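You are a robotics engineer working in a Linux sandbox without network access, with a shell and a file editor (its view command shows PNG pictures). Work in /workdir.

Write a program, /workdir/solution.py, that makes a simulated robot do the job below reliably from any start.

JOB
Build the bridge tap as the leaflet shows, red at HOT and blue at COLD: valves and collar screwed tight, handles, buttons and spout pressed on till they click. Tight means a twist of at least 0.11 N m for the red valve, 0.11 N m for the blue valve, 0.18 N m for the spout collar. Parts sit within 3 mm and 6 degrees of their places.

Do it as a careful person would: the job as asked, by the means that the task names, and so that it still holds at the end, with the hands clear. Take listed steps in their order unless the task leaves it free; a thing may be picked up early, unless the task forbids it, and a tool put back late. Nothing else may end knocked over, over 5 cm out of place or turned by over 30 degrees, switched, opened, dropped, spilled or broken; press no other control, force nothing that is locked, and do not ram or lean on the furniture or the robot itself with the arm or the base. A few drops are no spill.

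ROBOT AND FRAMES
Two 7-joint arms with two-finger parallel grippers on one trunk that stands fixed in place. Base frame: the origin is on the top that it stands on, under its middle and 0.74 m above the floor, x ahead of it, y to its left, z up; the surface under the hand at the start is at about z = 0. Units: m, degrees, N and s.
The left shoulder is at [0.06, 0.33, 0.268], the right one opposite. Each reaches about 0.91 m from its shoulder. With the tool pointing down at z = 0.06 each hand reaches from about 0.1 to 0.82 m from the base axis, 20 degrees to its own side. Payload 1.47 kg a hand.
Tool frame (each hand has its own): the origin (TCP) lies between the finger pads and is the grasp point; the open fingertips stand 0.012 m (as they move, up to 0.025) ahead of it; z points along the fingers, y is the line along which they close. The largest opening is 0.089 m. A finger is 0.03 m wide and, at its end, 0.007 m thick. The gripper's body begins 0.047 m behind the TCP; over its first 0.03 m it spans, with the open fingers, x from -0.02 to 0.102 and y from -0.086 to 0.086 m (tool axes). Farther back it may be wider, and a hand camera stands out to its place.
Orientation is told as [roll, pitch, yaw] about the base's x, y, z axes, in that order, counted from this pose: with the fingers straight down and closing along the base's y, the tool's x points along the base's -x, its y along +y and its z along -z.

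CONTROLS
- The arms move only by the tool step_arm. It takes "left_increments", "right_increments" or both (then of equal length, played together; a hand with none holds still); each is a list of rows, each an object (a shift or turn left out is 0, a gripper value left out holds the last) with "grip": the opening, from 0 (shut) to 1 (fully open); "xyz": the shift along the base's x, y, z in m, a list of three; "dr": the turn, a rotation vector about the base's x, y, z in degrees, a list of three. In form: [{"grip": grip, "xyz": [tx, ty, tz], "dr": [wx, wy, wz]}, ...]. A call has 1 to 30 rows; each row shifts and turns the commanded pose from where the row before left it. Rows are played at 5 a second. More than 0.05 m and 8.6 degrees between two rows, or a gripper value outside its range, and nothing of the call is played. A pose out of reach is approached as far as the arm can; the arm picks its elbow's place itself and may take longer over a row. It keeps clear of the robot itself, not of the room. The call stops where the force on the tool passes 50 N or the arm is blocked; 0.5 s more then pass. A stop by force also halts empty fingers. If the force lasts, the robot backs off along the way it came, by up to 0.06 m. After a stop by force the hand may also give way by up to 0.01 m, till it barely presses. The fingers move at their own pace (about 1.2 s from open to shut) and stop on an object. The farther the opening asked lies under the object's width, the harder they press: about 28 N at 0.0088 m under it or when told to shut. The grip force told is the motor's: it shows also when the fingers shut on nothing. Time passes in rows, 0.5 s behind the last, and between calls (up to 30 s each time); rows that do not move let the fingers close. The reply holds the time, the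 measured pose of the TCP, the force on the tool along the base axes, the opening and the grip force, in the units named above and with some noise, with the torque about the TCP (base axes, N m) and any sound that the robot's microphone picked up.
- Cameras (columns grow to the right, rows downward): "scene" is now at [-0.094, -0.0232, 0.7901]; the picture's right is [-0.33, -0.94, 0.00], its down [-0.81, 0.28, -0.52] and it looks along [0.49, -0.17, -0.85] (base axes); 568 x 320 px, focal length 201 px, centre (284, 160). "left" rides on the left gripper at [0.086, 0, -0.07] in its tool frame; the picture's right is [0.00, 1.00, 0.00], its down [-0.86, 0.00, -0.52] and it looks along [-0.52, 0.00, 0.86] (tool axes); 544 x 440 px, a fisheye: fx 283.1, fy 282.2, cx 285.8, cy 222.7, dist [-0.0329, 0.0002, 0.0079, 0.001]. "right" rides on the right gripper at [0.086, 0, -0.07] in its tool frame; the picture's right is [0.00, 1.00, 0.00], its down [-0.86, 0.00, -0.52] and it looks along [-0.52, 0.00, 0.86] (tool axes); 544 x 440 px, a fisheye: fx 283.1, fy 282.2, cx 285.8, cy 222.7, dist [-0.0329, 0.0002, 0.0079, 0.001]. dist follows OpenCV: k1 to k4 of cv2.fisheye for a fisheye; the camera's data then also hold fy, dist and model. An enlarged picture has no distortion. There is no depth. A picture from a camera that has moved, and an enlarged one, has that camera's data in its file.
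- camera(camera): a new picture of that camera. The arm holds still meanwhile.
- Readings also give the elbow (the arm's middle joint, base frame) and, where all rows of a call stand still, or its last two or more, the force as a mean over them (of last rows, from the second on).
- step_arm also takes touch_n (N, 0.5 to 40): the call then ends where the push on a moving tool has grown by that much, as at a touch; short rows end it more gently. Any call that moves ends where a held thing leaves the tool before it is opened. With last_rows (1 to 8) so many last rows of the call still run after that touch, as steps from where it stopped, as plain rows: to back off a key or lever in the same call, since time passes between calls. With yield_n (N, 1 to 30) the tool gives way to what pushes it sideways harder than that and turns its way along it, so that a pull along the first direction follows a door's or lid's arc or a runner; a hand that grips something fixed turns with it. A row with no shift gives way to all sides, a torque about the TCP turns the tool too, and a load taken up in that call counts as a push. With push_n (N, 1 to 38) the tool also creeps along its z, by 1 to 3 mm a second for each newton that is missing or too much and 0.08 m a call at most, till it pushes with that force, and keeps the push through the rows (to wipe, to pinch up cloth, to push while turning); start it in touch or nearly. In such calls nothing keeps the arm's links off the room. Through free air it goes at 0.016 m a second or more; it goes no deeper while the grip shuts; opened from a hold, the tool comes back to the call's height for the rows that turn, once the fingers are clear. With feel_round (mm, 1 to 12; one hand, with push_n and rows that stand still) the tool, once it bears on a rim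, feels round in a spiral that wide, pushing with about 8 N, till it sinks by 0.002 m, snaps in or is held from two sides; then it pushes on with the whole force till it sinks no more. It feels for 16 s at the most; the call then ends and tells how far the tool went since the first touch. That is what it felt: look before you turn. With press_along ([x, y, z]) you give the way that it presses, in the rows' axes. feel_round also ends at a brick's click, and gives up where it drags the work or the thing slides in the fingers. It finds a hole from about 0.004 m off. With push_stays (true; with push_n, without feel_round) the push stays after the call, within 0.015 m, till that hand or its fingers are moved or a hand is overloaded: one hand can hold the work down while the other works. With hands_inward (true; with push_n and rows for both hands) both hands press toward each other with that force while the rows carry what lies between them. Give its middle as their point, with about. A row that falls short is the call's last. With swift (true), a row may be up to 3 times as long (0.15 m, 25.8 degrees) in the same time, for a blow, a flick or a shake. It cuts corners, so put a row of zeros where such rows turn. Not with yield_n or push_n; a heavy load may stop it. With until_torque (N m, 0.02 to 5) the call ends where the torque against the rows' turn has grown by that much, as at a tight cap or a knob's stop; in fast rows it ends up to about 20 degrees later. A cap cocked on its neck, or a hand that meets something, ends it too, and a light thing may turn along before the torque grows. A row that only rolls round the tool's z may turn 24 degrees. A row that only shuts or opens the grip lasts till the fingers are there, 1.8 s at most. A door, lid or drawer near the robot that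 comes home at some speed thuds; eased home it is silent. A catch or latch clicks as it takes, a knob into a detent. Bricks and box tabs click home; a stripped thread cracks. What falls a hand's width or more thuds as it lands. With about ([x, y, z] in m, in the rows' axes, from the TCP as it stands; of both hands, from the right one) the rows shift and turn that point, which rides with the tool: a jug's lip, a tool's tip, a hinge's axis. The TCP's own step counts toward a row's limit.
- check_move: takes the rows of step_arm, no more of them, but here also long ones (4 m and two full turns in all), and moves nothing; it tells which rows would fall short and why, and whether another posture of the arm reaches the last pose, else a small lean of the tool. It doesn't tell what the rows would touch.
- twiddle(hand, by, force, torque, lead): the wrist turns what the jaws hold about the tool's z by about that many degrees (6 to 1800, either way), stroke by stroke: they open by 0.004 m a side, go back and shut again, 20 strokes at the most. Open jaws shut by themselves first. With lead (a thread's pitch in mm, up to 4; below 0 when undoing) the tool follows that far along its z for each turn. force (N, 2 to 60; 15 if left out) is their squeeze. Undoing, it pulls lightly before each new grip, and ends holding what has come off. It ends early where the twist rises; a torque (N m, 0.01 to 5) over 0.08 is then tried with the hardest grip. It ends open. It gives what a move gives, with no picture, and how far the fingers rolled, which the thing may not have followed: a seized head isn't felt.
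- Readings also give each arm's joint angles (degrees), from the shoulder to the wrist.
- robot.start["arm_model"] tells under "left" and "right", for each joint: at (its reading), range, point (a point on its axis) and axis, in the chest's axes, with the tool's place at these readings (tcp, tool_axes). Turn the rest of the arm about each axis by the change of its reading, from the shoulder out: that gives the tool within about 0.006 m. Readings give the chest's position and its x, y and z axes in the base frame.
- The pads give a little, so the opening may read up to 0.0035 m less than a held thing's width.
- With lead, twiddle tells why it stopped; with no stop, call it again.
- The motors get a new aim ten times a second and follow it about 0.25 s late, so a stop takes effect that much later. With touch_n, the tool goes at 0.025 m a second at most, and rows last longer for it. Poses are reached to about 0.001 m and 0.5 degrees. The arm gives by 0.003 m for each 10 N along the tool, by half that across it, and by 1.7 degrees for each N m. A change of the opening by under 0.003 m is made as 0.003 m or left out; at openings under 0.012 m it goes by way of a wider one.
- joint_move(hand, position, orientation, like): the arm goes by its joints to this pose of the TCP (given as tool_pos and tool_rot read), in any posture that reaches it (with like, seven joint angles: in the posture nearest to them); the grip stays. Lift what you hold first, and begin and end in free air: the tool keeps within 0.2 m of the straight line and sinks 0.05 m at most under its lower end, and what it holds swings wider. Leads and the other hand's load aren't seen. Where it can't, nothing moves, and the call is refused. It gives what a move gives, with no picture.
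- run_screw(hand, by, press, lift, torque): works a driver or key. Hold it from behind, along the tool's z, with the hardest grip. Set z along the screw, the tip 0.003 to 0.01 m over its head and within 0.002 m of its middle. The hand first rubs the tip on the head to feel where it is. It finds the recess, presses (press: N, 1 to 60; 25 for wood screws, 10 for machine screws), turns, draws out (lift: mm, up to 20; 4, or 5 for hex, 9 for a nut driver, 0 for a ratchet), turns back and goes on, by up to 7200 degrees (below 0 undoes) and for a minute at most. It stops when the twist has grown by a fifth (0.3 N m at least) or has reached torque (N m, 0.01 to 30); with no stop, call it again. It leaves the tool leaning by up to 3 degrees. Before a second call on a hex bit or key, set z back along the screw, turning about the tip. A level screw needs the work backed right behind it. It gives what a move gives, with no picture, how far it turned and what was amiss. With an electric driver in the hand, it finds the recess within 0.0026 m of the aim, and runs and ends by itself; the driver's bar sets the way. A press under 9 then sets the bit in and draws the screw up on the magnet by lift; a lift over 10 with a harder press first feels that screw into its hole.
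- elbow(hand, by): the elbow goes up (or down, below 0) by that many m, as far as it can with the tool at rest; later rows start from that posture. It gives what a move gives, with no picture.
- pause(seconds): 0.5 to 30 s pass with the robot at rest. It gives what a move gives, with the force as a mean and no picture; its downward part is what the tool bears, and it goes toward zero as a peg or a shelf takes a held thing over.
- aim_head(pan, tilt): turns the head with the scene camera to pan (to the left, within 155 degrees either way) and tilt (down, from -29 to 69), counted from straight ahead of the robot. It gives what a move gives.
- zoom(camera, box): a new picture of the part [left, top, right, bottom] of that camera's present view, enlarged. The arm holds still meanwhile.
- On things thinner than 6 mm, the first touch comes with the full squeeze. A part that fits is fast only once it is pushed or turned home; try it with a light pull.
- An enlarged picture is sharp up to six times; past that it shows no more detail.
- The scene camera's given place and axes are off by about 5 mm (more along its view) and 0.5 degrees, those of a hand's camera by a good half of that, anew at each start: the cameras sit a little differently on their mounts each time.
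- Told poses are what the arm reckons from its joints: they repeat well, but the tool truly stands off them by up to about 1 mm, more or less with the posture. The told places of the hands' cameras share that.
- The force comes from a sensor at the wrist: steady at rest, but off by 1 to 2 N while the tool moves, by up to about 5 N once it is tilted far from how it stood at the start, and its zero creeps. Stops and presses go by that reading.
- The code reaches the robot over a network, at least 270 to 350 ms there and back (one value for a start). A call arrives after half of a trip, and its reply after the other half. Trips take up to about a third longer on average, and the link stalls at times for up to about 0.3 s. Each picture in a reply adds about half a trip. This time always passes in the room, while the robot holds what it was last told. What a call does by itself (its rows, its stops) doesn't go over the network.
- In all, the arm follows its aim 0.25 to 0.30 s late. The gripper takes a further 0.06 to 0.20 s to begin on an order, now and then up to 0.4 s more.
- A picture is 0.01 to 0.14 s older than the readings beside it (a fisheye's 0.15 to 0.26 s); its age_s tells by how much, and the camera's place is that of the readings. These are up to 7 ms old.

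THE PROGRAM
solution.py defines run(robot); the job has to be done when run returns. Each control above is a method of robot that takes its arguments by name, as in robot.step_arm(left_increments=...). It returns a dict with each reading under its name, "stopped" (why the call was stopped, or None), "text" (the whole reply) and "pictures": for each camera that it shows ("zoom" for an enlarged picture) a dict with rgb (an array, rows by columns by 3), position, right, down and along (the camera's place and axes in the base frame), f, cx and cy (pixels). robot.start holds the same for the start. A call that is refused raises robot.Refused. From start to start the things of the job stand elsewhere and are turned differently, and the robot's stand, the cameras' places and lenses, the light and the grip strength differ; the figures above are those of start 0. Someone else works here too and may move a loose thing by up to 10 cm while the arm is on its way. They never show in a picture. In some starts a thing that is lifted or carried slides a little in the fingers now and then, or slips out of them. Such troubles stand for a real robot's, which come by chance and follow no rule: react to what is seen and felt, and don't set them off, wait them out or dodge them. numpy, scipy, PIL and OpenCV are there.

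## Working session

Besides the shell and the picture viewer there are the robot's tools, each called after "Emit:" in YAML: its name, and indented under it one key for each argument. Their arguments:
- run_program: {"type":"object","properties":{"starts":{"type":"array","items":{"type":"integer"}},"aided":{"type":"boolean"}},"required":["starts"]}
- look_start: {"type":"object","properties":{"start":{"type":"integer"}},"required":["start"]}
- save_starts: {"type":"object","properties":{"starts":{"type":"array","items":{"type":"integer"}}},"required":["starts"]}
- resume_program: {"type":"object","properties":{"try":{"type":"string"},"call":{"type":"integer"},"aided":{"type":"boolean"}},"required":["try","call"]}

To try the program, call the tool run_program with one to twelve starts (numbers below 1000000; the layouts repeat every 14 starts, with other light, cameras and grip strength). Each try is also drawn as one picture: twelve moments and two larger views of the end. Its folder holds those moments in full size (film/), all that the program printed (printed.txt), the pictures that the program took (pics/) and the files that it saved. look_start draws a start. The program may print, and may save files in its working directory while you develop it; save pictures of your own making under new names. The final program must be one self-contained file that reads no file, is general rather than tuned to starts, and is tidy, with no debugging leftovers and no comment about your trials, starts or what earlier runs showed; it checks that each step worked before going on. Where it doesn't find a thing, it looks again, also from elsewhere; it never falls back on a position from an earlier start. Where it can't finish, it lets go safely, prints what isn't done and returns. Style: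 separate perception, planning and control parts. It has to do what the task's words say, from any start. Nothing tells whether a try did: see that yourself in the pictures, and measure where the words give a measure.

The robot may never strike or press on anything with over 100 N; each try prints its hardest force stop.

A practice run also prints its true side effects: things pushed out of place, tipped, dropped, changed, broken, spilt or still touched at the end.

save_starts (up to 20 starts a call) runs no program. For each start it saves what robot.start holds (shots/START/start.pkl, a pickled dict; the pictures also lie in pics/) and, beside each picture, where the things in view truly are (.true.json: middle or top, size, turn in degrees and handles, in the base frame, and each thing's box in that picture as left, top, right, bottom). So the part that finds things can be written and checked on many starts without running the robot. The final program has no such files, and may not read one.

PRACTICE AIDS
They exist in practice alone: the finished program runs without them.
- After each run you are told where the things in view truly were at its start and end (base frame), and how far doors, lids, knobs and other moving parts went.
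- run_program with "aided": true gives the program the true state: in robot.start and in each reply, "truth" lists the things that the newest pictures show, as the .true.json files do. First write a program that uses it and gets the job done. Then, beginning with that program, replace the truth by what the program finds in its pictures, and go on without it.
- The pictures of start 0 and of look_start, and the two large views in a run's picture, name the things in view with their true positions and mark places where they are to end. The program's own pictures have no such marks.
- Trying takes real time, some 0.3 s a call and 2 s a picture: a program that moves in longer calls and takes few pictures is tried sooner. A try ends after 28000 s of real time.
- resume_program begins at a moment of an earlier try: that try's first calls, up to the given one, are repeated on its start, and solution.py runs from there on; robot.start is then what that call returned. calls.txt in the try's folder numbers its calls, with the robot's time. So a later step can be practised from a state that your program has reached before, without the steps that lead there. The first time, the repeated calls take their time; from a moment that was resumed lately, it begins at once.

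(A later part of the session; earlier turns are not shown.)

Emit:
run_program:
  starts: [109,110,111,112,113,114,115,116,117,118]

```text
start 109: the program ran to its end; ended at 1478 s after 797 calls; force stops 0; side effects: none; picture: runs/045_start109/film.png
truly, at the start (base frame, m): valve shroud middle [0.308, -0.295, 0.016], turned -93.0 degrees; valve shroud middle [0.09, -0.664, 0.016], turned 180.0 degrees; nylon bush middle [0.181, -0.491, 0.013], turned 1.0 degrees; red valve middle [0.105, -0.072, 0.012], turned -35.0 degrees; cross handle middle [0.172, 0.173, 0.011], turned 58.0 degrees; red index button middle [0.305, -0.091, 0.008], turned 160.0 degrees; blue valve middle [0.118, -0.014, 0.012], turned -149.0 degrees; cross handle middle [0.376, 0.07, 0.011], turned -27.0 degrees; blue index button middle [0.241, -0.095, 0.008], turned 171.0 degrees; spout collar middle [0.297, -0.407, 0.013], turned 65.0 degrees; swan neck spout middle [0.259, -0.687, 0.092], turned 6.0 degrees; leaflet middle [0.466, -0.224, 0.133], turned -84.0 degrees; valve block middle [0.2, 0.0, 0.01], turned -90.0 degrees; spout block middle [0.256, -0.665, 0.02], turned 6.0 degrees
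truly, at the end (base frame, m): valve shroud middle [0.23, -0.339, 0.131], turned -55.0 degrees; valve shroud middle [0.23, -0.16, 0.131], turned -40.0 degrees; nylon bush middle [0.23, -0.25, 0.127], turned 99.0 degrees; red valve middle [0.23, -0.16, 0.128], turned -95.0 degrees; cross handle middle [0.23, -0.34, 0.161], turned 180.0 degrees; red index button middle [0.23, -0.16, 0.175], turned 140.0 degrees; blue valve middle [0.23, -0.34, 0.128], turned -162.0 degrees; cross handle middle [0.23, -0.16, 0.161], turned -90.0 degrees; blue index button middle [0.23, -0.34, 0.175], turned 116.0 degrees; spout collar middle [0.23, -0.25, 0.133], turned 128.0 degrees; swan neck spout middle [0.181, -0.252, 0.199], turned -88.0 degrees; leaflet middle [0.466, -0.224, 0.133], turned -84.0 degrees
The tap is built.

start 110: the program ran to its end; ended at 1765 s after 960 calls; force stops 0; side effects: none; picture: runs/045_start110/film.png
truly, at the start (base frame, m): valve shroud middle [0.116, -0.194, 0.016], turned 114.0 degrees; valve shroud middle [0.069, -0.529, 0.016], turned -103.0 degrees; nylon bush middle [0.122, -0.593, 0.013], turned -84.0 degrees; red valve middle [0.237, -0.079, 0.012], turned -110.0 degrees; cross handle middle [0.153, 0.192, 0.011], turned -176.0 degrees; red index button middle [0.313, -0.226, 0.008], turned -17.0 degrees; blue valve middle [0.144, 0.047, 0.012], turned 167.0 degrees; cross handle middle [0.356, 0.119, 0.011], turned -104.0 degrees; blue index button middle [0.279, 0.005, 0.008], turned -103.0 degrees; spout collar middle [0.377, -0.463, 0.013], turned -82.0 degrees; swan neck spout middle [0.388, -0.631, 0.092], turned 23.0 degrees; leaflet middle [0.559, -0.264, 0.133], turned -91.0 degrees; valve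 block middle [0.2, 0.0, 0.01], turned -90.0 degrees; spout block middle [0.38, -0.611, 0.02], turned 23.0 degrees
truly, at the end (base frame, m): valve shroud middle [0.231, -0.16, 0.131], turned 133.0 degrees; valve shroud middle [0.23, -0.341, 0.131], turned -24.0 degrees; red valve middle [0.23, -0.16, 0.128], turned -42.0 degrees; cross handle middle [0.23, -0.34, 0.161], turned 180.0 degrees; red index button middle [0.23, -0.16, 0.175], turned -37.0 degrees; blue valve middle [0.23, -0.34, 0.128], turned -22.0 degrees; cross handle middle [0.23, -0.16, 0.161], turned -90.0 degrees; blue index button middle [0.23, -0.34, 0.175], turned -87.0 degrees; spout collar middle [0.23, -0.25, 0.133], turned -140.0 degrees; swan neck spout middle [0.181, -0.249, 0.199], turned -91.0 degrees; leaflet middle [0.559, -0.264, 0.133], turned -91.0 degrees
Setback with the blue valve at COLD: the blue valve slipped out of the fingers.
Setback with the valve shroud at HOT: the valve shroud slipped out of the fingers.
The tap is built.

start 111: the program ran to its end; ended at 1396 s after 795 calls; force stops 0; side effects: none; picture: runs/045_start111/film.png
truly, at the start (base frame, m): valve shroud middle [0.323, -0.323, 0.016], turned -83.0 degrees; valve shroud middle [0.384, -0.358, 0.016], turned -6.0 degrees; nylon bush middle [0.065, -0.527, 0.013], turned -58.0 degrees; red valve middle [0.115, -0.012, 0.012], turned 59.0 degrees; cross handle middle [0.265, 0.201, 0.011], turned 29.0 degrees; red index button middle [0.331, -0.141, 0.008], turned 74.0 degrees; blue valve middle [0.128, 0.059, 0.012], turned 26.0 degrees; cross handle middle [0.343, 0.025, 0.011], turned -178.0 degrees; blue index button middle [0.381, -0.056, 0.008], turned 143.0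 degrees; spout collar middle [0.322, -0.399, 0.013], turned -106.0 degrees; swan neck spout middle [0.326, -0.609, 0.092], turned 14.0 degrees; spout block middle [0.32, -0.587, 0.02], turned 14.0 degrees; leaflet middle [0.581, -0.257, 0.133], turned -91.0 degrees; valve block middle [0.184, 0.01, 0.01], turned -85.0 degrees
truly, at the end (base frame, m): valve shroud middle [0.23, -0.34, 0.131], turned -105.0 degrees; valve shroud middle [0.229, -0.16, 0.131], turned -26.0 degrees; nylon bush middle [0.23, -0.25, 0.127], turned 41.0 degrees; red valve middle [0.23, -0.16, 0.128], turned -32.0 degrees; cross handle middle [0.23, -0.34, 0.161], turned 180.0 degrees; red index button middle [0.23, -0.16, 0.175], turned 74.0 degrees; blue valve middle [0.23, -0.34, 0.128], turned -83.0 degrees; cross handle middle [0.23, -0.16, 0.161], turned -180.0 degrees; blue index button middle [0.23, -0.34, 0.175], turned -3.0 degrees; spout collar middle [0.23, -0.25, 0.132], turned -144.0 degrees; swan neck spout middle [0.181, -0.251, 0.199], turned -89.0 degrees; leaflet middle [0.581, -0.257, 0.133], turned -91.0 degrees
The tap is built.

start 112: the program ran to its end; ended at 1529 s after 896 calls; force stops 0; side effects: none; picture: runs/045_start112/film.png
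truly, at the start (base frame, m): valve shroud middle [0.413, -0.673, 0.016], turned -138.0 degrees; valve shroud middle [0.315, -0.503, 0.016], turned 49.0 degrees; nylon bush middle [0.271, -0.341, 0.013], turned -16.0 degrees; red valve middle [0.173, -0.208, 0.012], turned -105.0 degrees; cross handle middle [0.067, -0.176, 0.011], turned -37.0 degrees; red index button middle [0.294, -0.117, 0.008], turned -53.0 degrees; blue valve middle [0.138, -0.073, 0.012], turned -141.0 degrees; cross handle middle [0.125, 0.043, 0.011], turned -45.0 degrees; blue index button middle [0.303, -0.062, 0.008], turned 56.0 degrees; spout collar middle [0.413, -0.165, 0.013], turned -97.0 degrees; swan neck spout middle [0.719, -0.425, 0.092], turned 45.0 degrees; leaflet middle [0.534, -0.062, 0.133], turned -47.0 degrees; valve block middle [0.141, -0.141, 0.01], turned -45.0 degrees; spout block middle [0.703, -0.41, 0.02], turned 45.0 degrees
truly, at the end (base frame, m): valve shroud middle [0.403, -0.361, 0.131], turned -110.0 degrees; valve shroud middle [0.276, -0.233, 0.131], turned 116.0 degrees; nylon bush middle [0.339, -0.297, 0.127], turned 170.0 degrees; red valve middle [0.276, -0.233, 0.128], turned 102.0 degrees; cross handle middle [0.403, -0.361, 0.161], turned 45.0 degrees; red index button middle [0.276, -0.233, 0.175], turned -47.0 degrees; blue valve middle [0.403, -0.361, 0.128], turned -174.0 degrees; cross handle middle [0.276, -0.233, 0.161], turned -135.0 degrees; blue index button middle [0.403, -0.361, 0.175], turned 1.0 degrees; spout collar middle [0.339, -0.297, 0.133], turned -107.0 degrees; swan neck spout middle [0.304, -0.332, 0.199], turned -46.0 degrees
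Setback with the red valve at HOT: the red valve slipped out of the fingers.
Setback with the valve shroud at HOT: the valve shroud slipped out of the fingers.
Setback with the valve shroud at HOT: the valve shroud slipped out of the fingers.
The tap is built.

start 113: the program ran to its end; ended at 1327 s after 727 calls; force stops 0; side effects: none; picture: runs/045_start113/film.png
truly, at the start (base frame, m): valve shroud middle [0.108, -0.185, 0.016], turned 39.0 degrees; valve shroud middle [0.371, -0.097, 0.016], turned 42.0 degrees; nylon bush middle [0.535, -0.325, 0.013], turned 41.0 degrees; red valve middle [0.113, 0.092, 0.012], turned -107.0 degrees; cross handle middle [0.226, 0.371, 0.011], turned -83.0 degrees; red index button middle [0.299, 0.042, 0.008], turned -1.0 degrees; blue valve middle [0.115, 0.192, 0.012], turned -179.0 degrees; cross handle middle [0.379, 0.111, 0.011], turned 74.0 degrees; blue index button middle [0.291, 0.095, 0.008], turned -177.0 degrees; spout collar middle [0.305, -0.199, 0.013], turned 147.0 degrees; swan neck spout middle [0.219, -0.471, 0.092], turned -35.0 degrees; leaflet middle [0.573, 0.011, 0.133], turned -81.0 degrees; valve block middle [0.2, 0.2, 0.01], turned -90.0 degrees; spout block middle [0.231, -0.453, 0.02], turned -35.0 degrees
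truly, at the end (base frame, m): valve shroud middle [0.23, 0.04, 0.131], turned 19.0 degrees; valve shroud middle [0.231, -0.141, 0.131], turned 13.0 degrees; nylon bush middle [0.23, -0.05, 0.127], turned 100.0 degrees; red valve middle [0.23, 0.04, 0.128], turned -119.0 degrees; cross handle middle [0.23, -0.14, 0.161], turned 2.0 degrees; red index button middle [0.23, 0.04, 0.175], turned 14.0 degrees; blue valve middle [0.23, -0.14, 0.128], turned -100.0 degrees; cross handle middle [0.23, 0.04, 0.161], turned 90.0 degrees; blue index button middle [0.23, -0.14, 0.175], turned -99.0 degrees; spout collar middle [0.23, -0.05, 0.133], turned 130.0 degrees; swan neck spout middle [0.181, -0.05, 0.199], turned -90.0 degrees; spout block middle [0.231, -0.453, 0.02], turned -35.0 degrees
The tap is built.

start 114: the program ran to its end; ended at 1618 s after 887 calls; force stops 0; side effects: none; picture: runs/045_start114/film.png
truly, at the start (base frame, m): valve shroud middle [0.189, -0.573, 0.016], turned 59.0 degrees; valve shroud middle [0.388, -0.447, 0.016], turned 158.0 degrees; nylon bush middle [0.188, -0.452, 0.013], turned 63.0 degrees; red valve middle [0.12, 0.01, 0.012], turned -49.0 degrees; cross handle middle [0.203, 0.194, 0.011], turned 30.0 degrees; red index button middle [0.396, -0.056, 0.008], turned 78.0 degrees; blue valve middle [0.18, 0.077, 0.012], turned 78.0 degrees; cross handle middle [0.382, 0.031, 0.011], turned 180.0 degrees; blue index button middle [0.28, -0.018, 0.008], turned -91.0 degrees; spout collar middle [0.307, -0.355, 0.013], turned -40.0 degrees; swan neck spout middle [0.32, -0.667, 0.092], turned 29.0 degrees; leaflet middle [0.57, -0.151, 0.133], turned -92.0 degrees; spout block middle [0.309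, -0.648, 0.02], turned 29.0 degrees; valve block middle [0.202, 0.005, 0.01], turned -100.0 degrees
truly, at the end (base frame, m): valve shroud middle [0.229, -0.34, 0.131], turned -164.0 degrees; valve shroud middle [0.229, -0.16, 0.131], turned 180.0 degrees; red valve middle [0.23, -0.16, 0.128], turned -42.0 degrees; cross handle middle [0.23, -0.16, 0.161], turned 0.0 degrees; red index button middle [0.23, -0.16, 0.175], turned 63.0 degrees; blue valve middle [0.23, -0.34, 0.128], turned -59.0 degrees; cross handle middle [0.23, -0.34, 0.161], turned 0.0 degrees; blue index button middle [0.23, -0.34, 0.175], turned 91.0 degrees; spout collar middle [0.23, -0.25, 0.132], turned -50.0 degrees; swan neck spout middle [0.181, -0.251, 0.199], turned -89.0 degrees; leaflet middle [0.57, -0.151, 0.133], turned -92.0 degrees
The tap is built.

start 115: the program ran to its end; ended at 1419 s after 806 calls; force stops 0; side effects: none; picture: runs/045_start115/film.png
truly, at the start (base frame, m): valve shroud middle [0.39, -0.142, 0.016], turned -138.0 degrees; valve shroud middle [0.599, -0.341, 0.016], turned 57.0 degrees; nylon bush middle [0.421, -0.445, 0.013], turned -55.0 degrees; red valve middle [0.223, -0.179, 0.012], turned 111.0 degrees; cross handle middle [0.028, -0.208, 0.011], turned 84.0 degrees; red index button middle [0.314, -0.072, 0.008], turned -61.0 degrees; blue valve middle [0.141, -0.056, 0.012], turned 37.0 degrees; cross handle middle [0.171, 0.032, 0.011], turned 55.0 degrees; blue index button middle [0.213, -0.066, 0.008], turned 149.0 degrees; spout collar middle [0.52, -0.412, 0.013], turned -120.0 degrees; swan neck spout middle [0.618, -0.562, 0.092], turned 23.0 degrees; leaflet middle [0.575, -0.031, 0.133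], turned -28.0 degrees; spout block middle [0.609, -0.542, 0.02], turned 23.0 degrees
truly, at the end (base frame, m): valve shroud middle [0.275, -0.234, 0.131], turned -112.0 degrees; valve shroud middle [0.403, -0.361, 0.131], turned 60.0 degrees; nylon bush middle [0.34, -0.297, 0.127], turned -30.0 degrees; red valve middle [0.276, -0.233, 0.128], turned 8.0 degrees; cross handle middle [0.403, -0.361, 0.161], turned 134.0 degrees; red index button middle [0.276, -0.233, 0.175], turned -72.0 degrees; blue valve middle [0.403, -0.361, 0.128], turned -50.0 degrees; cross handle middle [0.276, -0.233, 0.161], turned 45.0 degrees; blue index button middle [0.403, -0.361, 0.175], turned 87.0 degrees; spout collar middle [0.339, -0.297, 0.133], turned -51.0 degrees; swan neck spout middle [0.305, -0.333, 0.199], turned -44.0 degrees
The tap is built.

start 116: the program ran to its end; ended at 1293 s after 745 calls; force stops 0; side effects: none; picture: runs/045_start116/film.png
truly, at the start (base frame, m): valve shroud middle [0.159, -0.151, 0.016], turned 4.0 degrees; valve shroud middle [0.178, -0.378, 0.016], turned -108.0 degrees; nylon bush middle [0.147, -0.098, 0.013], turned -77.0 degrees; red valve middle [0.12, 0.173, 0.012], turned -142.0 degrees; cross handle middle [0.191, 0.393, 0.011], turned -107.0 degrees; red index button middle [0.309, 0.017, 0.008], turned -170.0 degrees; blue valve middle [0.264, 0.226, 0.012], turned -2.0 degrees; cross handle middle [0.282, 0.297, 0.011], turned -61.0 degrees; blue index button middle [0.305, 0.136, 0.008], turned -6.0 degrees; spout collar middle [0.298, -0.271, 0.013], turned -148.0 degrees; swan neck spout middle [0.361, -0.427, 0.092], turned -27.0 degrees; leaflet middle [0.54, -0.07, 0.133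], turned -87.0 degrees; valve block middle [0.2, 0.2, 0.01], turned -90.0 degrees; spout block middle [0.371, -0.408, 0.02], turned -27.0 degrees
truly, at the end (base frame, m): valve shroud middle [0.23, -0.139, 0.131], turned -16.0 degrees; valve shroud middle [0.23, 0.04, 0.131], turned -129.0 degrees; nylon bush middle [0.23, -0.05, 0.127], turned -58.0 degrees; red valve middle [0.23, 0.04, 0.128], turned -57.0 degrees; cross handle middle [0.23, -0.14, 0.161], turned -179.0 degrees; red index button middle [0.23, 0.04, 0.175], turned 169.0 degrees; blue valve middle [0.23, -0.14, 0.128], turned -41.0 degrees; cross handle middle [0.23, 0.04, 0.161], turned -91.0 degrees; blue index button middle [0.23, -0.14, 0.175], turned -26.0 degrees; spout collar middle [0.23, -0.05, 0.133], turned -128.0 degrees; swan neck spout middle [0.181, -0.05, 0.199], turned -91.0 degrees
The tap is built.

start 117: the program ran to its end; ended at 1387 s after 770 calls; force stops 0; side effects: none; picture: runs/045_start117/film.png
truly, at the start (base frame, m): valve shroud middle [0.006, -0.539, 0.016], turned -163.0 degrees; valve shroud middle [0.056, -0.176, 0.016], turned 7.0 degrees; nylon bush middle [0.389, -0.366, 0.013], turned 46.0 degrees; red valve middle [0.212, 0.037, 0.041], turned -95.0 degrees; cross handle middle [0.095, 0.207, 0.011], turned 19.0 degrees; red index button middle [0.28, 0.078, 0.008], turned -87.0 degrees; blue valve middle [0.127, 0.092, 0.012], turned 116.0 degrees; cross handle middle [0.457, 0.145, 0.011], turned 69.0 degrees; blue index button middle [0.406, 0.072, 0.008], turned -68.0 degrees; spout collar middle [0.292, -0.344, 0.013], turned -136.0 degrees; swan neck spout middle [0.262, -0.579, 0.092], turned -21.0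 degrees; spout block middle [0.27, -0.558, 0.02], turned -21.0 degrees; leaflet middle [0.548, -0.243, 0.133], turned -93.0 degrees; valve block middle [0.214, 0.065, 0.01], turned -95.0 degrees
truly, at the end (base frame, m): valve shroud middle [0.231, -0.06, 0.131], turned 135.0 degrees; valve shroud middle [0.23, -0.24, 0.131], turned -55.0 degrees; nylon bush middle [0.23, -0.15, 0.127], turned -13.0 degrees; red valve middle [0.23, -0.06, 0.128], turned -99.0 degrees; cross handle middle [0.23, -0.24, 0.161], turned -90.0 degrees; red index button middle [0.23, -0.06, 0.175], turned -168.0 degrees; blue valve middle [0.23, -0.24, 0.128], turned -40.0 degrees; cross handle middle [0.23, -0.06, 0.161], turned 0.0 degrees; blue index button middle [0.23, -0.24, 0.175], turned 6.0 degrees; spout collar middle [0.23, -0.15, 0.133], turned -108.0 degrees; swan neck spout middle [0.181, -0.15, 0.199], turned -90.0 degrees; spout block middle [0.269, -0.558, 0.02], turned -20.0 degrees
Setback with the cross handle at COLD: the cross handle slipped out of the fingers.
Setback with the blue index button at COLD: the blue index button slipped out of the fingers.
The tap is built.

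start 118: the program ran to its end; ended at 1502 s after 833 calls; force stops 0; side effects: none; picture: runs/045_start118/film.png
truly, at the start (base frame, m): valve shroud middle [0.207, -0.257, 0.016], turned -38.0 degrees; valve shroud middle [0.351, -0.069, 0.016], turned 45.0 degrees; nylon bush middle [0.253, -0.468, 0.013], turned 16.0 degrees; red valve middle [0.08, 0.135, 0.012], turned 32.0 degrees; cross handle middle [0.209, 0.378, 0.011], turned 112.0 degrees; red index button middle [0.322, 0.192, 0.008], turned 164.0 degrees; blue valve middle [0.053, 0.221, 0.012], turned -68.0 degrees; cross handle middle [0.35, 0.389, 0.011], turned 128.0 degrees; blue index button middle [0.353, 0.233, 0.008], turned -3.0 degrees; spout collar middle [0.323, -0.227, 0.013], turned 165.0 degrees; swan neck spout middle [0.384, -0.395, 0.092], turned 37.0 degrees; leaflet middle [0.502, 0.052, 0.133], turned -87.0 degrees; spout block middle [0.371, -0.377, 0.02], turned 37.0 degrees; valve block middle [0.118, 0.174, 0.01], turned -76.0 degrees
truly, at the end (base frame, m): valve shroud middle [0.23, 0.041, 0.131], turned -98.0 degrees; valve shroud middle [0.23, -0.139, 0.131], turned 26.0 degrees; nylon bush middle [0.23, -0.05, 0.127], turned 33.0 degrees; red valve middle [0.23, 0.04, 0.128], turned -120.0 degrees; cross handle middle [0.23, 0.04, 0.161], turned -90.0 degrees; red index button middle [0.23, 0.04, 0.175], turned -177.0 degrees; blue valve middle [0.23, -0.14, 0.128], turned -120.0 degrees; cross handle middle [0.23, -0.14, 0.161], turned -90.0 degrees; blue index button middle [0.23, -0.14, 0.175], turned 56.0 degrees; spout collar middle [0.23, -0.05, 0.133], turned 147.0 degrees; swan neck spout middle [0.181, -0.049, 0.199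], turned -91.0 degrees
Setback with the blue valve at COLD: the right hand fell short.
Setback with the cross handle at HOT: the cross handle did not come between the fingers as it should.
Setback with the nylon bush: the right hand fell short.
The tap is built.
```

View /workdir/runs/045_start110/film.png

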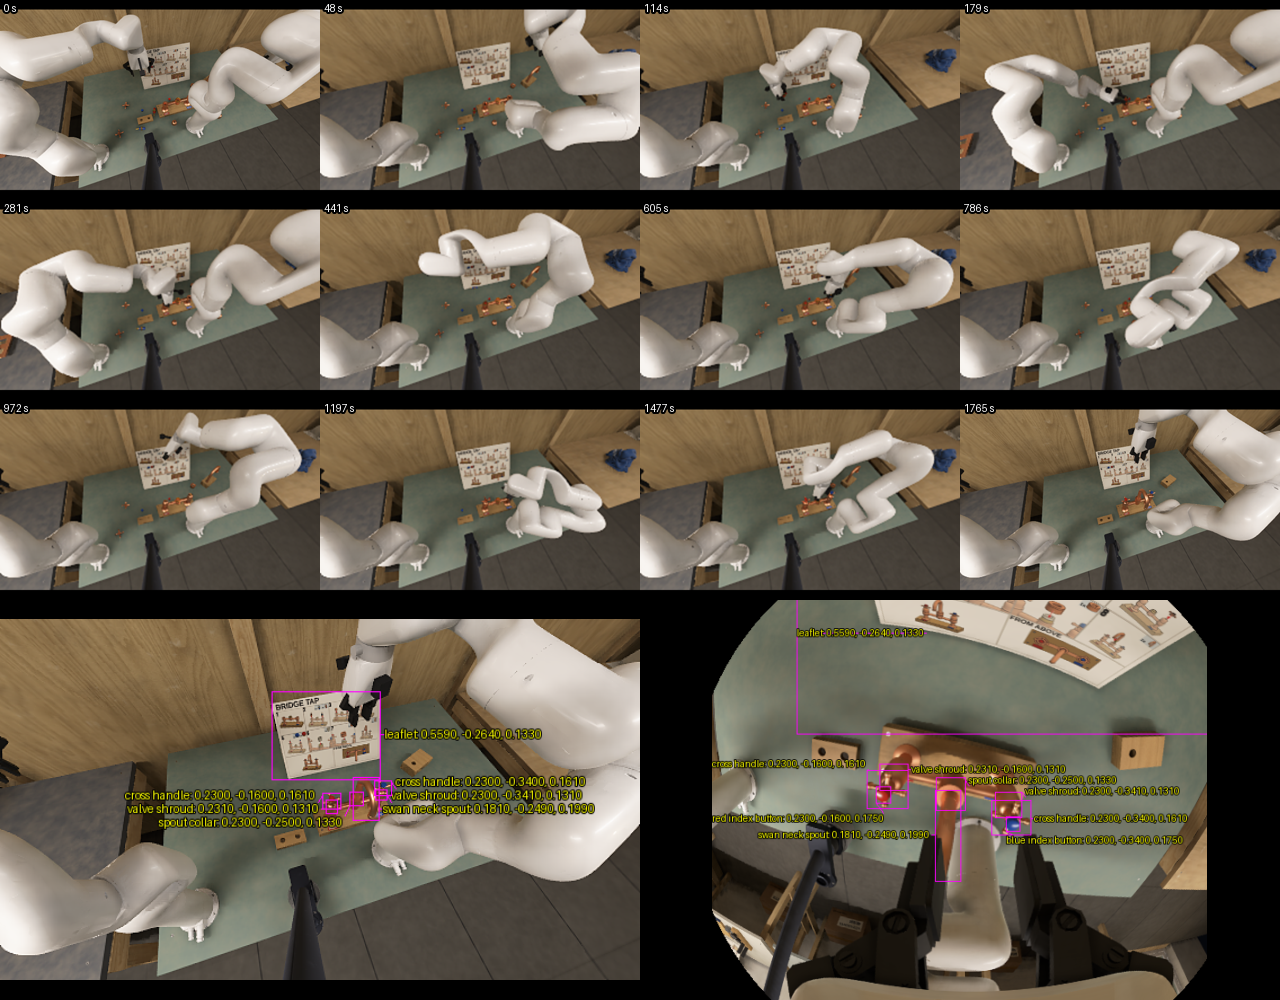

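```bash
cd /workdir && ls runs/045_start110 runs/045_start110/film && cat runs/045_start110/printed.txt && cp solution.py solution_plain_045.py && cp -r src src_ctx14 && tail -5 runs/045_start110/calls.txt | cut -c1-300
```

```text
runs/045_start110:
calls.txt
film
film.png
pics
printed.txt
solution.py

runs/045_start110/film:
00_0s.png
01_48s.png
02_114s.png
03_179s.png
04_281s.png
05_441s.png
06_605s.png
07_786s.png
08_972s.png
09_1197s.png
10_1477s.png
11_1765s.png
Setback with the blue valve at COLD: the blue valve slipped out of the fingers.
Setback with the valve shroud at HOT: the valve shroud slipped out of the fingers.
The tap is built.
953 1744.7 s step_arm
954 1746.6 s step_arm
955 1747.0 s zoom
956 1764.0 s joint_move
957 1765.2 s step_arm
```

```bash
cd /workdir && sed -n 420,900p solution.py
```

```text
    in which it may lie after a fall. bed is the block that it may stand in; a block's hole is
    where the foot of such a part is.
    """
    name: str
    shape: Shape
    period: float
    holds: tuple = ()
    rests: tuple = ((0, 0),)
    falls: tuple = ()
    count: int = 1
    bed: object = None
    hole: tuple = None

    @property
    def height(self):
        return self.shape.cloud[:, 2].max()

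    @property
    def standoff(self):
        """How far the hand withdraws from a grasp before it is clear of the thing."""
        return float(np.clip(self.height, 0.05, 0.11))


@dataclass(eq=False)
class Thing:
    """A thing at a pose; trust tells how well it was seen there, and is above 1 if beyond doubt."""
    kind: Kind
    place: np.ndarray
    trust: float = 0.0

    @property
    def screen(self):
        return self.kind.shape, self.place

    @property
    def middle(self):
        return apply(self.place, self.kind.shape.middle)


@dataclass(eq=False)
class Seat:
    """Where a part goes on the tap: side is 1 at HOT, -1 at COLD and 0 between them.

    The heights are those of the part's foot when it is just clear of its seat, when the fingers take
    it no lower, when it rests loosely and when it is home. A screwed part has a pitch and the twist
    that makes it tight.
    """
    kind: Kind
    side: int
    mouth: float
    carried: float
    rest: float
    home: float
    clicks: bool = False
    pitch: float = 0.0
    tight: float = 0.0

    @property
    def name(self):
        return self.kind.name + ("", " at HOT", " at COLD")[self.side]


MAST = mast_shape()
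TAP = Kind("tap", tap_shape(), 180)
LEAFLET = Kind("leaflet", leaflet_shape(), 360)
VALVE_BLOCK = Kind("valve block", Shape([Prism(rectangle(-55, 55, -25, 25), 0, 20)], 0.003), 180,
                   hole=(0.028, 0, 0.008))
SPOUT_BLOCK = Kind("spout block", Shape([Prism(rectangle(-60, 60, -35, 35), 0, 40)], 0.003), 180,
                   hole=(0.031, 0, 0.01))
BY_HEXAGON = Hold(0.024, 0.0278, stretch((0, 20.5), (0, 29.5)), 6, about_axis(*range(0, 360, 15)))
BY_THREAD = Hold(0.0178, 0.0178, stretch((0, 2), (0, 19)), 6)
BY_ENDS = Hold(0.064, 0.067, np.outer((0, 0.066), UP), 2,
               tuple(spin(UP, 30 + turn) @ spin((1, 0, 0), 90 + skew + flip)
                     for turn in (0, 60, 120) for skew in (0, -7, 7, -14, 14, -21, 21) for flip in (0, 180)))
BY_HEAD = Hold(0.019, 0.019, stretch((0, 8), (0, 14)), 4, firm=False)
BY_FLANGE = Hold(0.03, 0.03, stretch((0, 16), (0, 25)), 6)
BY_SLEEVE = Hold(0.0252, 0.0252, stretch((0, 1), (0, 9)), 6, shape=bush_shape())
BY_BALLS = Hold(0.044, 0.0455, stretch((0, 11), (0, 13)), 3, about_axis(45, 135, 225, 315))
BY_TIPS = Hold(0.0597, 0.0597, stretch((0, 11), (0, 13)), 3, about_axis(0, 90, 180, 270))
BY_PIPE = Hold(0.022, 0.022, stretch((0, 45), (0, 110), (3.8, 129), (14.6, 145.4), (31, 156)), 20,
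               about_axis(0, 90, 180, 270), shape=spout_shape())
RED_VALVE, BLUE_VALVE = (Kind(f"{colour} valve", valve_shape(colour), 60, (BY_HEXAGON, BY_ENDS, BY_THREAD),
                              rests=((0, 0), (90, 30)), bed=VALVE_BLOCK) for colour in ("red", "blue"))
RED_BUTTON, BLUE_BUTTON = (Kind(f"{colour} index button", button_shape(colour), 0, (BY_HEAD,),
                                falls=((48, 0), (90, 0), (180, 0))) for colour in ("red", "blue"))
SHROUD = Kind("valve shroud", shroud_shape(), 0, (Hold(0.037, 0.0375, stretch((0, 7), (0, 21)), 9),),
              falls=((93, 0), (180, 0)), count=2)
HANDLE = Kind("cross handle", handle_shape(), 90, (BY_BALLS, BY_TIPS), falls=((180, 0),), count=2)
BUSH = Kind("nylon bush", bush_shape(), 0, (BY_FLANGE, BY_SLEEVE), falls=((81, 0), (180, 0)))
COLLAR = Kind("spout collar", collar_shape(), 0, (Hold(0.0412, 0.0418, stretch((0, 1), (0, 25)), 12),),
              falls=((90, 0), (180, 0)))
SPOUT = Kind("swan neck spout", spout_shape(), 360, (BY_PIPE,), falls=((90, 90), (90, -90)), bed=SPOUT_BLOCK)
BLOCKS = (SPOUT_BLOCK, VALVE_BLOCK)
PARTS = (SPOUT, RED_VALVE, BLUE_VALVE, HANDLE, COLLAR, SHROUD, BUSH, RED_BUTTON, BLUE_BUTTON)
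PILLAR_SPACING = 0.09
SUMMIT = np.array([0.05, 0, 0.1555])
LABEL = np.array([-0.039, PILLAR_SPACING, 0.03])

# The steps of the leaflet, in its order.
SEATS = (Seat(RED_VALVE, 1, 0.115, 0.108, 0.101, 0.095, pitch=0.002, tight=0.11),
         Seat(BLUE_VALVE, -1, 0.115, 0.108, 0.101, 0.095, pitch=0.002, tight=0.11),
         Seat(SHROUD, 1, 0.161, 0.116, 0.115, 0.115),
         Seat(SHROUD, -1, 0.161, 0.116, 0.115, 0.115),
         Seat(HANDLE, 1, 0.161, 0.151, 0.151, 0.1498, clicks=True),
         Seat(HANDLE, -1, 0.161, 0.151, 0.151, 0.1498, clicks=True),
         Seat(RED_BUTTON, 1, 0.172, 0.1685, 0.1682, 0.167, clicks=True),
         Seat(BLUE_BUTTON, -1, 0.172, 0.1685, 0.1682, 0.167, clicks=True),
         Seat(BUSH, 0, 0.1296, 0.119, 0.114, 0.114),
         Seat(COLLAR, 0, 0.139, 0.1245, 0.1245, 0.12, pitch=0.0015, tight=0.18),
         Seat(SPOUT, 0, 0.1453, 0.1165, 0.1165, 0.1155, clicks=True))


class Obstacles:
    """Rounded boxes to keep clear of."""

    def __init__(self, blocks):
        places, halves, corners = (np.array(column) for column in zip(*blocks))
        self.centres, self.axes, self.halves, self.corners = places[:, :3, 3], places[:, :3, :3], halves, corners
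        self.radii = np.linalg.norm(halves, axis=1) + corners

    def clearance(self, spheres, far=0.04):
        """How far each sphere is from the nearest box; far at the most."""
        flat = spheres.reshape(-1, 4)
        low, high = (flat[:, :3] - flat[:, 3:]).min(0, initial=9), (flat[:, :3] + flat[:, 3:]).max(0, initial=-9)
        outside = np.linalg.norm(np.clip(self.centres, low, high) - self.centres, axis=1)
        near = np.flatnonzero(outside < self.radii + far)
        i, k = np.nonzero(cdist(flat[:, :3], self.centres[near]) < flat[:, 3:] + self.radii[near] + far)
        k = near[k]
        q = np.abs(np.einsum("ni,nij->nj", flat[i, :3] - self.centres[k], self.axes[k])) - self.halves[k]
        side = np.hypot(*np.maximum(q[:, :2], 0).T) + np.minimum(q[:, :2].max(1), 0) - self.corners[k]
        gap = np.hypot(np.maximum(side, 0), np.maximum(q[:, 2], 0)) + np.minimum(np.maximum(side, q[:, 2]), 0)
        least = np.full(len(flat), far)
        np.minimum.at(least, i, gap - flat[i, 3])
        return least.reshape(spheres.shape[:-1])


class Table:
    """The table top: x runs towards the wall behind it."""

    def __init__(self, place, depth, width):
        self.place, self.half = place, np.array([depth, width]) / 2

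    def inside(self, points):
        """How far points are within the table's edges."""
        return (self.half - np.abs(apply(inverse(self.place), points)[..., :2])).min(-1)

    def cells(self, spacing):
        """Points spread evenly over the top."""
        x, y = (np.arange(spacing - half, half - spacing / 2, spacing) for half in self.half)
        return apply(self.place, np.stack(np.meshgrid(x, y, [0.0]), -1).reshape(-1, 3))

    def blocks(self):
        """The top itself, the wall behind it and whatever stands at its ends."""
        x, y = self.half
        return [(self.place @ pose(centre), half, 0.0) for centre, half in (
            ((0, 0, -0.5), (2, 2, 0.5)), ((x + 0.48, 0, 1), (0.5, 2, 1)),
            ((0, y + 0.55, 0), (2, 0.5, 0.2)), ((0, -y - 0.55, 0), (2, 0.5, 0.2)))]


def blocks_of(things):
    return [(thing.place @ place, half, corner) for thing in things for place, half, corner in thing.kind.shape.blocks]


# ======================================================================
# PERCEPTION
# ======================================================================

# Each colour as a stretch between two pairs of colour ratios, counted from the table's, and its width.
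HUES = {"table": ((0, 0), (0.1, 0.07), 0.08), "copper": ((0.12, -0.015), (0.72, 0.215), 0.09),
        "wood": ((0.22, 0.11), (0.42, 0.2), 0.065), "brass": ((0.15, 0.13), (0.4, 0.36), 0.12),
        "red": ((0.75, 0), (1.7, 0.13), 0.17), "blue": ((-0.15, -0.24), (-0.8, -0.52), 0.17),
        "white": ((0.02, -0.08), (0.16, 0), 0.08), "paper": ((0.1, -0.04), (0.24, 0.06), 0.075)}


class View:
    """A picture without distortion, with its camera's pose (x right, y down, z along).

    body holds spheres that covered the robot when it was taken, screens the shapes and poses
    of the fingers in front of the camera, and ground the tone that the table has for this camera.
    """

    def __init__(self, picture, camera, body=np.zeros((0, 4)), screens=(), ground=None):
        self.rgb, self.camera, self.body, self.screens = picture["rgb"], camera, body, tuple(screens)
        self.f, self.centre = picture["f"], np.array([picture["cx"], picture["cy"]]) - 0.5
        self.size, self.ground, self.slopes = np.array(self.rgb.shape[1::-1]), ground, {}
        self.mast = [(MAST, np.eye(4))] if len(body) else []

    @property
    def eye(self):
        return self.camera[:3, 3]

    def tones(self):
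        """Brightness and two colour ratios, on a log scale so that shade matters little."""
        log = cv2.GaussianBlur(np.log(self.rgb.astype(np.float32) + 24), (0, 0), 0.8)
        r, g, b = np.moveaxis(log, 2, 0)
        return np.dstack([(r + g + b) / 3 * 0.6, (r - g) * 1.3, (g - b) * 0.7])

    def likeness(self):
        """For each pixel and each of the colours, how much it looks like it: 0 to 1."""
        light, ratios = self.tones[..., 0] - self.ground[0], self.tones[..., 1:] - self.ground[1:]
        maps = {"dark": np.clip(-(light + 0.45) / 0.15, 0, 1)}
        for colour, (start, end, width) in HUES.items():
            off, run = ratios - np.float32(start), np.float32(end) - np.float32(start)
            off -= np.clip(off @ run / (run @ run), 0, 1)[..., None] * run
            maps[colour] = 1 / (1 + ((off[..., 0] ** 2 + off[..., 1] ** 2) / width ** 2) ** 2)
        reach = min(int(0.035 * self.f / self.eye[2]), 120)
        around = cv2.medianBlur(np.uint8(np.clip(light * 100 + 128, 0, 255)), 2 * reach + 1)
        bright = np.clip((light - (around.astype(np.float32) - 128) / 100 - 0.03) / 0.07, 0, 1)
        maps["table"] = np.maximum(maps["table"] * (1 - 0.8 * bright), 0.5 * maps["dark"])
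        for metal in ("copper", "brass"):
            maps[metal] = np.maximum(maps[metal], 0.9 * bright * maps["white"])
        maps["paper"] = np.maximum(maps["paper"], 0.6 * (1 - maps["table"]))
        maps["white"] = np.maximum(maps["white"] * (0.6 + 0.4 * bright) * (1 - maps["dark"]), 0.9 * maps["table"])
        return np.dstack([np.float16(maps.pop(colour)) for colour in COLOURS])

    def slope(self, blur):
        """The change of the tones along columns and rows over a distance of so many pixels; the newest are kept."""
        blur = float(max(1, round(blur)))
        if blur not in self.slopes:
            self.slopes = dict(list(self.slopes.items())[-(1 if self.size[0] > 600 else 4):])
            slope = self.slopes[blur] = np.empty(self.tones.shape[:2] + (2, 3), np.float16)
            for k in range(3):
                soft = cv2.GaussianBlur(self.tones[..., k], (0, 0), blur) * (2.5 * blur)
                slope[..., 0, k], slope[..., 1, k] = np.gradient(soft, axis=(1, 0))
        return self.slopes[blur]

    def blind(self):
        """Where the robot's arms and its mast are in the picture."""
        rays = self.rays(np.stack(np.meshgrid(*(np.arange(1.5, n, 4) for n in self.size)), -1))
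        ends = self.eye + rays * np.minimum(self.eye[2] / np.maximum(-rays[..., 2:], 1e-3), 3)
        mask = np.uint8([blocked(self.eye, row, self.body + (0, 0, 0, 0.003)) for row in ends])
        mask = cv2.resize(mask, tuple(self.size), interpolation=cv2.INTER_NEAREST)
        return silhouette(self, MAST, np.eye(4), mask) > 0

    def sees(self, pixels):
        """Which pixels are in the picture and not on the robot."""
        return self.shows(pixels) & ~self.read(self.blind, pixels)

    def commonest_tone(self, pixels):
        tones = self.read(self.tones, pixels[::1 + len(pixels) // 1000])
        alike = cdist(tones * (0.1, 1, 1), tones * (0.1, 1, 1)) < 0.05
        return np.median(tones[alike[alike.sum(1).argmax()]], axis=0)

    def project(self, points):
        p = (np.asarray(points) - self.eye) @ self.camera[:3, :3]
        return self.centre + self.f * p[..., :2] / np.maximum(p[..., 2:], 0.005)

    def rays(self, pixels):
        xy = (np.asarray(pixels, float) - self.centre) / self.f
        return unit(np.concatenate([xy, np.ones_like(xy[..., :1])], -1) @ self.camera[:3, :3].T)

    def shows(self, pixels):
        column, row = pixels[..., 0], pixels[..., 1]
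        return (column > 2) & (row > 2) & (column < self.size[0] - 3) & (row < self.size[1] - 3)

    def scale(self, point):
        """Pixels for each metre at this point."""
        return self.f / max((point - self.eye) @ self.camera[:3, 2], 0.02)

    def read(self, image, pixels):
        """The values of an image at the nearest pixels."""
        whole = np.clip(pixels + 0.5, 0, self.size - 1).astype(int)
        values = image[whole[..., 1], whole[..., 0]]
        return np.float32(values) if image.dtype == np.float16 else values

    def sample(self, image, pixels):
        """The values of an image between pixels."""
        pixels = pixels.astype(np.float32)
        return cv2.remap(image, pixels[..., 0], pixels[..., 1], cv2.INTER_LINEAR,
                         borderMode=cv2.BORDER_REPLICATE)


def blocked(eye, points, spheres):
    """Which points one of the spheres hides from an eye."""
    spheres = spheres[np.linalg.norm(spheres[:, :3] - eye, axis=1) > spheres[:, 3] + 0.012]
    towards, radii, sight = np.float32(spheres[:, :3] - eye), np.float32(spheres[:, 3]), np.float32(points - eye)
    along = np.float32(unit(sight)) @ towards.T
    nearest = np.clip(along, 0, np.linalg.norm(sight, axis=-1, keepdims=True))
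    return ((towards ** 2).sum(1) + nearest * (nearest - 2 * along) < radii ** 2).any(-1)


def stitched(views):
    """One view made of several that were taken from one place, with their exposures evened out."""
    first = views[0]
    corners = np.vstack([first.project(view.eye + view.rays([(3, 3), view.size - 4])) for view in views])
    low = np.sort(corners, 0)[len(corners) // 4 - 1]
    size = tuple((np.sort(corners, 0)[-len(corners) // 4] - low).astype(int))
    whole, filled = np.zeros(size[::-1] + (3,), np.float32), np.zeros(size[::-1], bool)
    for view in views:
        ratio = first.f / view.f
        warp = np.c_[np.eye(2) * ratio, first.centre - low - ratio * view.centre]
        part = cv2.warpAffine(view.rgb.astype(np.float32) + 1, warp, size, borderValue=(np.nan,) * 3)
        here = np.isfinite(part).all(2)
        if (here & filled).any():
            part *= np.median(whole[here & filled] / part[here & filled], axis=0)
        whole[here & ~filled] = part[here & ~filled]
        filled |= here
    cx, cy = first.centre - low + 0.5
    picture = {"rgb": np.float16(whole), "f": first.f, "cx": cx, "cy": cy}
    return View(picture, first.camera, first.body, first.screens, first.ground)


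def silhouette(view, shape, T, canvas=None, colour=None):
    """Marks the pixels that a shape covers, or its pieces of one colour."""
    canvas = np.zeros(view.rgb.shape[:2], np.uint8) if canvas is None else canvas
    for lump in (apply(T, lump) for lump, its in shape.lumps if colour in (None, its)):
        depth = (lump - view.eye) @ view.camera[:3, 2] - 0.01
        ahead = depth > 0
        if not ahead.any() or np.linalg.norm(lump.mean(0) - view.eye) < np.ptp(lump, axis=0).min() / 2:
            continue
        share = (depth[ahead, None] / (depth[ahead, None] - depth[~ahead]))[..., None]
        cuts = lump[ahead, None] * (1 - share) + lump[~ahead] * share
        corners = view.project(np.vstack([lump[ahead], cuts.reshape(-1, 3)]))
        cv2.fillConvexPoly(canvas, cv2.convexHull((corners * 8).astype(np.int32)), 1, shift=3)
    return canvas


def unhidden(view, points, screens):
    """Which points the view shows, with neither the robot nor one of these shapes before them."""
    index = np.flatnonzero(view.shows(view.project(points)))
    index = index[~blocked(view.eye, points[index], view.body)]
    for shape, place in (*screens, *view.screens, *view.mast):
        into = inverse(place)
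        index = index[~shape.hides(apply(into, points[index]), apply(into, view.eye))]
    return index


class Trace:
    """The edges that a shape at a pose makes in a view, kept in a frame that can then be moved."""

    def __init__(self, view, shape, T, screens=(), frame=None, most=300):
        sight = apply(inverse(T), view.eye) - shape.points
        left, right = (shape.left * sight).sum(1) > 0, (shape.right * sight).sum(1) > 0
        index = np.flatnonzero((left != right) | (shape.sharp & left))
        index = index[view.shows(view.project(apply(T, shape.points[index])))]
        index = index[::1 + len(index) // (2 * most)]
        index = index[unhidden(view, apply(T, shape.points[index]), ((shape, T), *screens))]
        local = np.eye(4) if frame is None else inverse(frame) @ T
        self.view, self.scale = view, view.scale(apply(T, shape.middle))
        self.points, self.tangents = apply(local, shape.points[index]), shape.tangents[index] @ local[:3, :3].T

    def __len__(self):
        return len(self.points)

    def keep(self, chosen):
        self.points, self.tangents = self.points[chosen], self.tangents[chosen]
        return self

    def pixels(self, T):
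        return self.view.project(apply(T, self.points))

    def drawn(self, T):
        """The pixels of the edges and their normals there, for one pose of the frame or for many."""
        pixels = self.pixels(T)
        along = unit(self.view.project(apply(T, self.points + self.tangents * 1e-4)) - pixels)
        return pixels, along[..., ::-1] * (-1, 1)

    def support(self, T, blur):
        """How well the picture's edges, blurred by a length, bear out each point: 0 to 1."""
        pixels, normals = self.drawn(T)
        slope = self.view.read(self.view.slope(blur * self.scale), pixels)
        across = (slope[..., 0, :] * normals[..., :1] + slope[..., 1, :] * normals[..., 1:]) ** 2
        along = (slope[..., 0, :] * normals[..., 1:] - slope[..., 1, :] * normals[..., :1]) ** 2
        return across.sum(-1) / (across.sum(-1) + 4 * along.sum(-1) + 0.01)

    def nearest_edges(self, T, reach):
        """For each point the offset (pixels) of the likeliest edge within reach, and its weight."""
        pixels, normals = self.drawn(T)
        offsets = np.arange(-np.ceil(reach) - 2, np.ceil(reach) + 3)
        line, along = pixels[:, None] + normals[:, None] * offsets[:, None], normals[:, None, ::-1] * (1, -1)
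        tones = sum(self.view.sample(self.view.tones, line + along * s) for s in (-1.2, 0, 1.2)) / 3
        strength = np.linalg.norm(tones[:, 2:] - tones[:, :-2], axis=2)
        before, middle, after = strength[:, :-2], strength[:, 1:-1], strength[:, 2:]
        merit = np.where((middle >= before) & (middle > after), middle / (middle + 0.06), 0)
        best = (merit * np.exp(-0.7 * (offsets[2:-2] / reach) ** 2)).argmax(1)
        a, b, c, merit = (values[np.arange(len(best)), best] for values in (before, middle, after, merit))
        fraction = np.clip(0.5 * (a - c) / np.minimum(a - 2 * b + c, -1e-9), -0.5, 0.5)
        return offsets[2:-2][best] + fraction, np.where(b > 0.018, merit, 0)


def best_supported(traces, poses, blur, penalties=0.0):
    """The one of many poses at which the traces lie best on edges."""
    batches = np.array_split(np.asarray(poses), 1 + len(poses) // 500)
    sums = [sum(trace.support(batch, blur).sum(1) for trace in traces) for batch in batches]
    return poses[(np.concatenate(sums) - penalties).argmax()]


def fit(traces, place, count, reaches):
    """Moves the traces' frame till they lie on edges; gives its pose and the share of points that do.

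    place turns count numbers into a pose; each number is expected to stay within about 1.
    """
    traces, numbers, share = [trace for trace in traces if len(trace)], np.zeros(count), 0.0
    for reach in reaches if traces else ():
        T, rows = place(numbers), []
        moved = [place(numbers + step) for step in np.eye(count) * 0.01]
        for trace in traces:
            span = max(2.0, reach * trace.scale)
            pixels, normals = trace.drawn(T)
            slopes = ((trace.pixels(np.array(moved)) - pixels) * normals).sum(2).T / 0.01
            rows.append((*trace.nearest_edges(T, span), slopes, np.full(len(trace), span / 3)))
        offsets, merits, J, spread = (np.concatenate(column) for column in zip(*rows))
        step = np.zeros(count)
        for _ in range(6):
            weights = merits / (1 + ((offsets - J @ step) / spread) ** 2) ** 2 / (4 * spread) ** 2
            step = np.linalg.solve(J.T * weights @ J + np.eye(count), J.T * weights @ offsets - numbers)
        numbers = numbers + step
        share = float(np.mean((np.abs(offsets - J @ step) < 1.5 * spread) & (merits > 0.3)))
    return place(numbers), share


def freed(T, shifts=(), turns=(), about=(0, 0, 0)):
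    """A place function for fit: T may shift along vectors and turn by rotation vectors (degrees) about a point."""
    steps = np.array([np.r_[v, 0, 0, 0] for v in shifts] + [np.r_[0, 0, 0, np.radians(v)] for v in turns])
    pivot = pose(about)
    return (lambda numbers: nudged(T @ pivot, numbers @ steps) @ inverse(pivot)), len(steps)


def finger_trace(picture, mount, gap):
    """The outline of the fingertips against what is behind them, in the tool frame."""
    view, shape = View(picture, mount), fingers_shape(gap)
    trace = Trace(view, shape, np.eye(4), most=600)
    pixels, normals = trace.drawn(np.eye(4))
    covered = view.read(silhouette(view, shape, np.eye(4)), pixels[:, None] + normals[:, None] * [[-2.5], [2.5]])
    return trace.keep((covered[:, 0] != covered[:, 1]) & (trace.points[:, 2] > fingertip(gap) - 0.024))


def true_mount(mount, shots):
    """Where a camera truly sits on its hand, from pictures of the fingers and their openings."""
    traces, axes = [finger_trace(picture, mount, gap) for picture, gap in shots], mount[:3, :3].T
    shifts = np.array(list(itertools.product(range(-8, 9), range(-8, 9), range(-18, 19, 2)))) * MM @ axes
    T = best_supported(traces, np.array([pose(shift) for shift in shifts]), 0.0006)
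    T, share = fit(traces, *freed(T, axes * 0.004, axes * 0.25, mount[:3, 3]), (0.003, 0.002, 0.001, 0.0006, 0.0004))
    return inverse(T) @ mount, share


PLANE_AXIS = np.arange(-1.5, 1.5, 0.01)
PLANE = np.stack(np.meshgrid(PLANE_AXIS, PLANE_AXIS, [0.0], indexing="ij"), -1)[:, :, 0]


def longest_gain(values):
    """The first and last index of the run of values with the greatest sum."""
    sums = np.r_[0, np.cumsum(values)]
    last = int((sums - np.minimum.accumulate(sums)).argmax())
    return int(sums[:last + 1].argmin()), max(last - 1, 0)


def tone_at_mast(view):
    """The commonest tone around the robot's mast, which stands on the table."""
    near = view.project(PLANE[np.hypot(PLANE[..., 0] - 0.15, PLANE[..., 1]) < 0.3])
    return view.commonest_tone(near[view.sees(near)])


def table_votes(view):
    """For each point of the plane of the table top: above 0 if a view shows the table there, below 0 if it does not."""
    alike = np.linalg.norm((view.tones - view.ground) * np.float32((0.1, 1, 1)), axis=2) < 0.085
    hidden, pixels = np.uint8(view.blind), view.project(PLANE)
    for screen in view.screens:
        hidden = silhouette(view, *screen, hidden)
    return view.sample(np.float32(np.where(alike, 1, -0.35) * (hidden == 0)), pixels) * view.shows(pixels)


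def find_table(votes, feet):
    """The table top: the rectangle with the most votes, stretched to where the robot's feet stand."""

    def best_at(yaw):
        index = np.float32((PLANE @ spin(UP, yaw).T - PLANE_AXIS[0]) / 0.01)
        cells = cv2.remap(np.clip(votes, -0.35, 1), index[..., 1], index[..., 0], cv2.INTER_LINEAR) - 0.02
        y0, y1 = 120, 180
        for _ in range(3):
            x0, x1 = longest_gain(cells[:, y0:y1 + 1].sum(1))
            y0, y1 = longest_gain(cells[x0:x1 + 1].sum(0))
        return cells[x0:x1 + 1, y0:y1 + 1].sum(), yaw, PLANE_AXIS[[x0, y0]], PLANE_AXIS[[x1, y1]]

    yaw = max((best_at(yaw) for yaw in range(-45, 45, 3)), key=lambda found: found[0])[1]
    _, yaw, low, high = max((best_at(yaw + d / 2) for d in range(-5, 6)), key=lambda found: found[0])
    if (high - low).min() < 0.3:
        raise Trouble("the table was not found")
```

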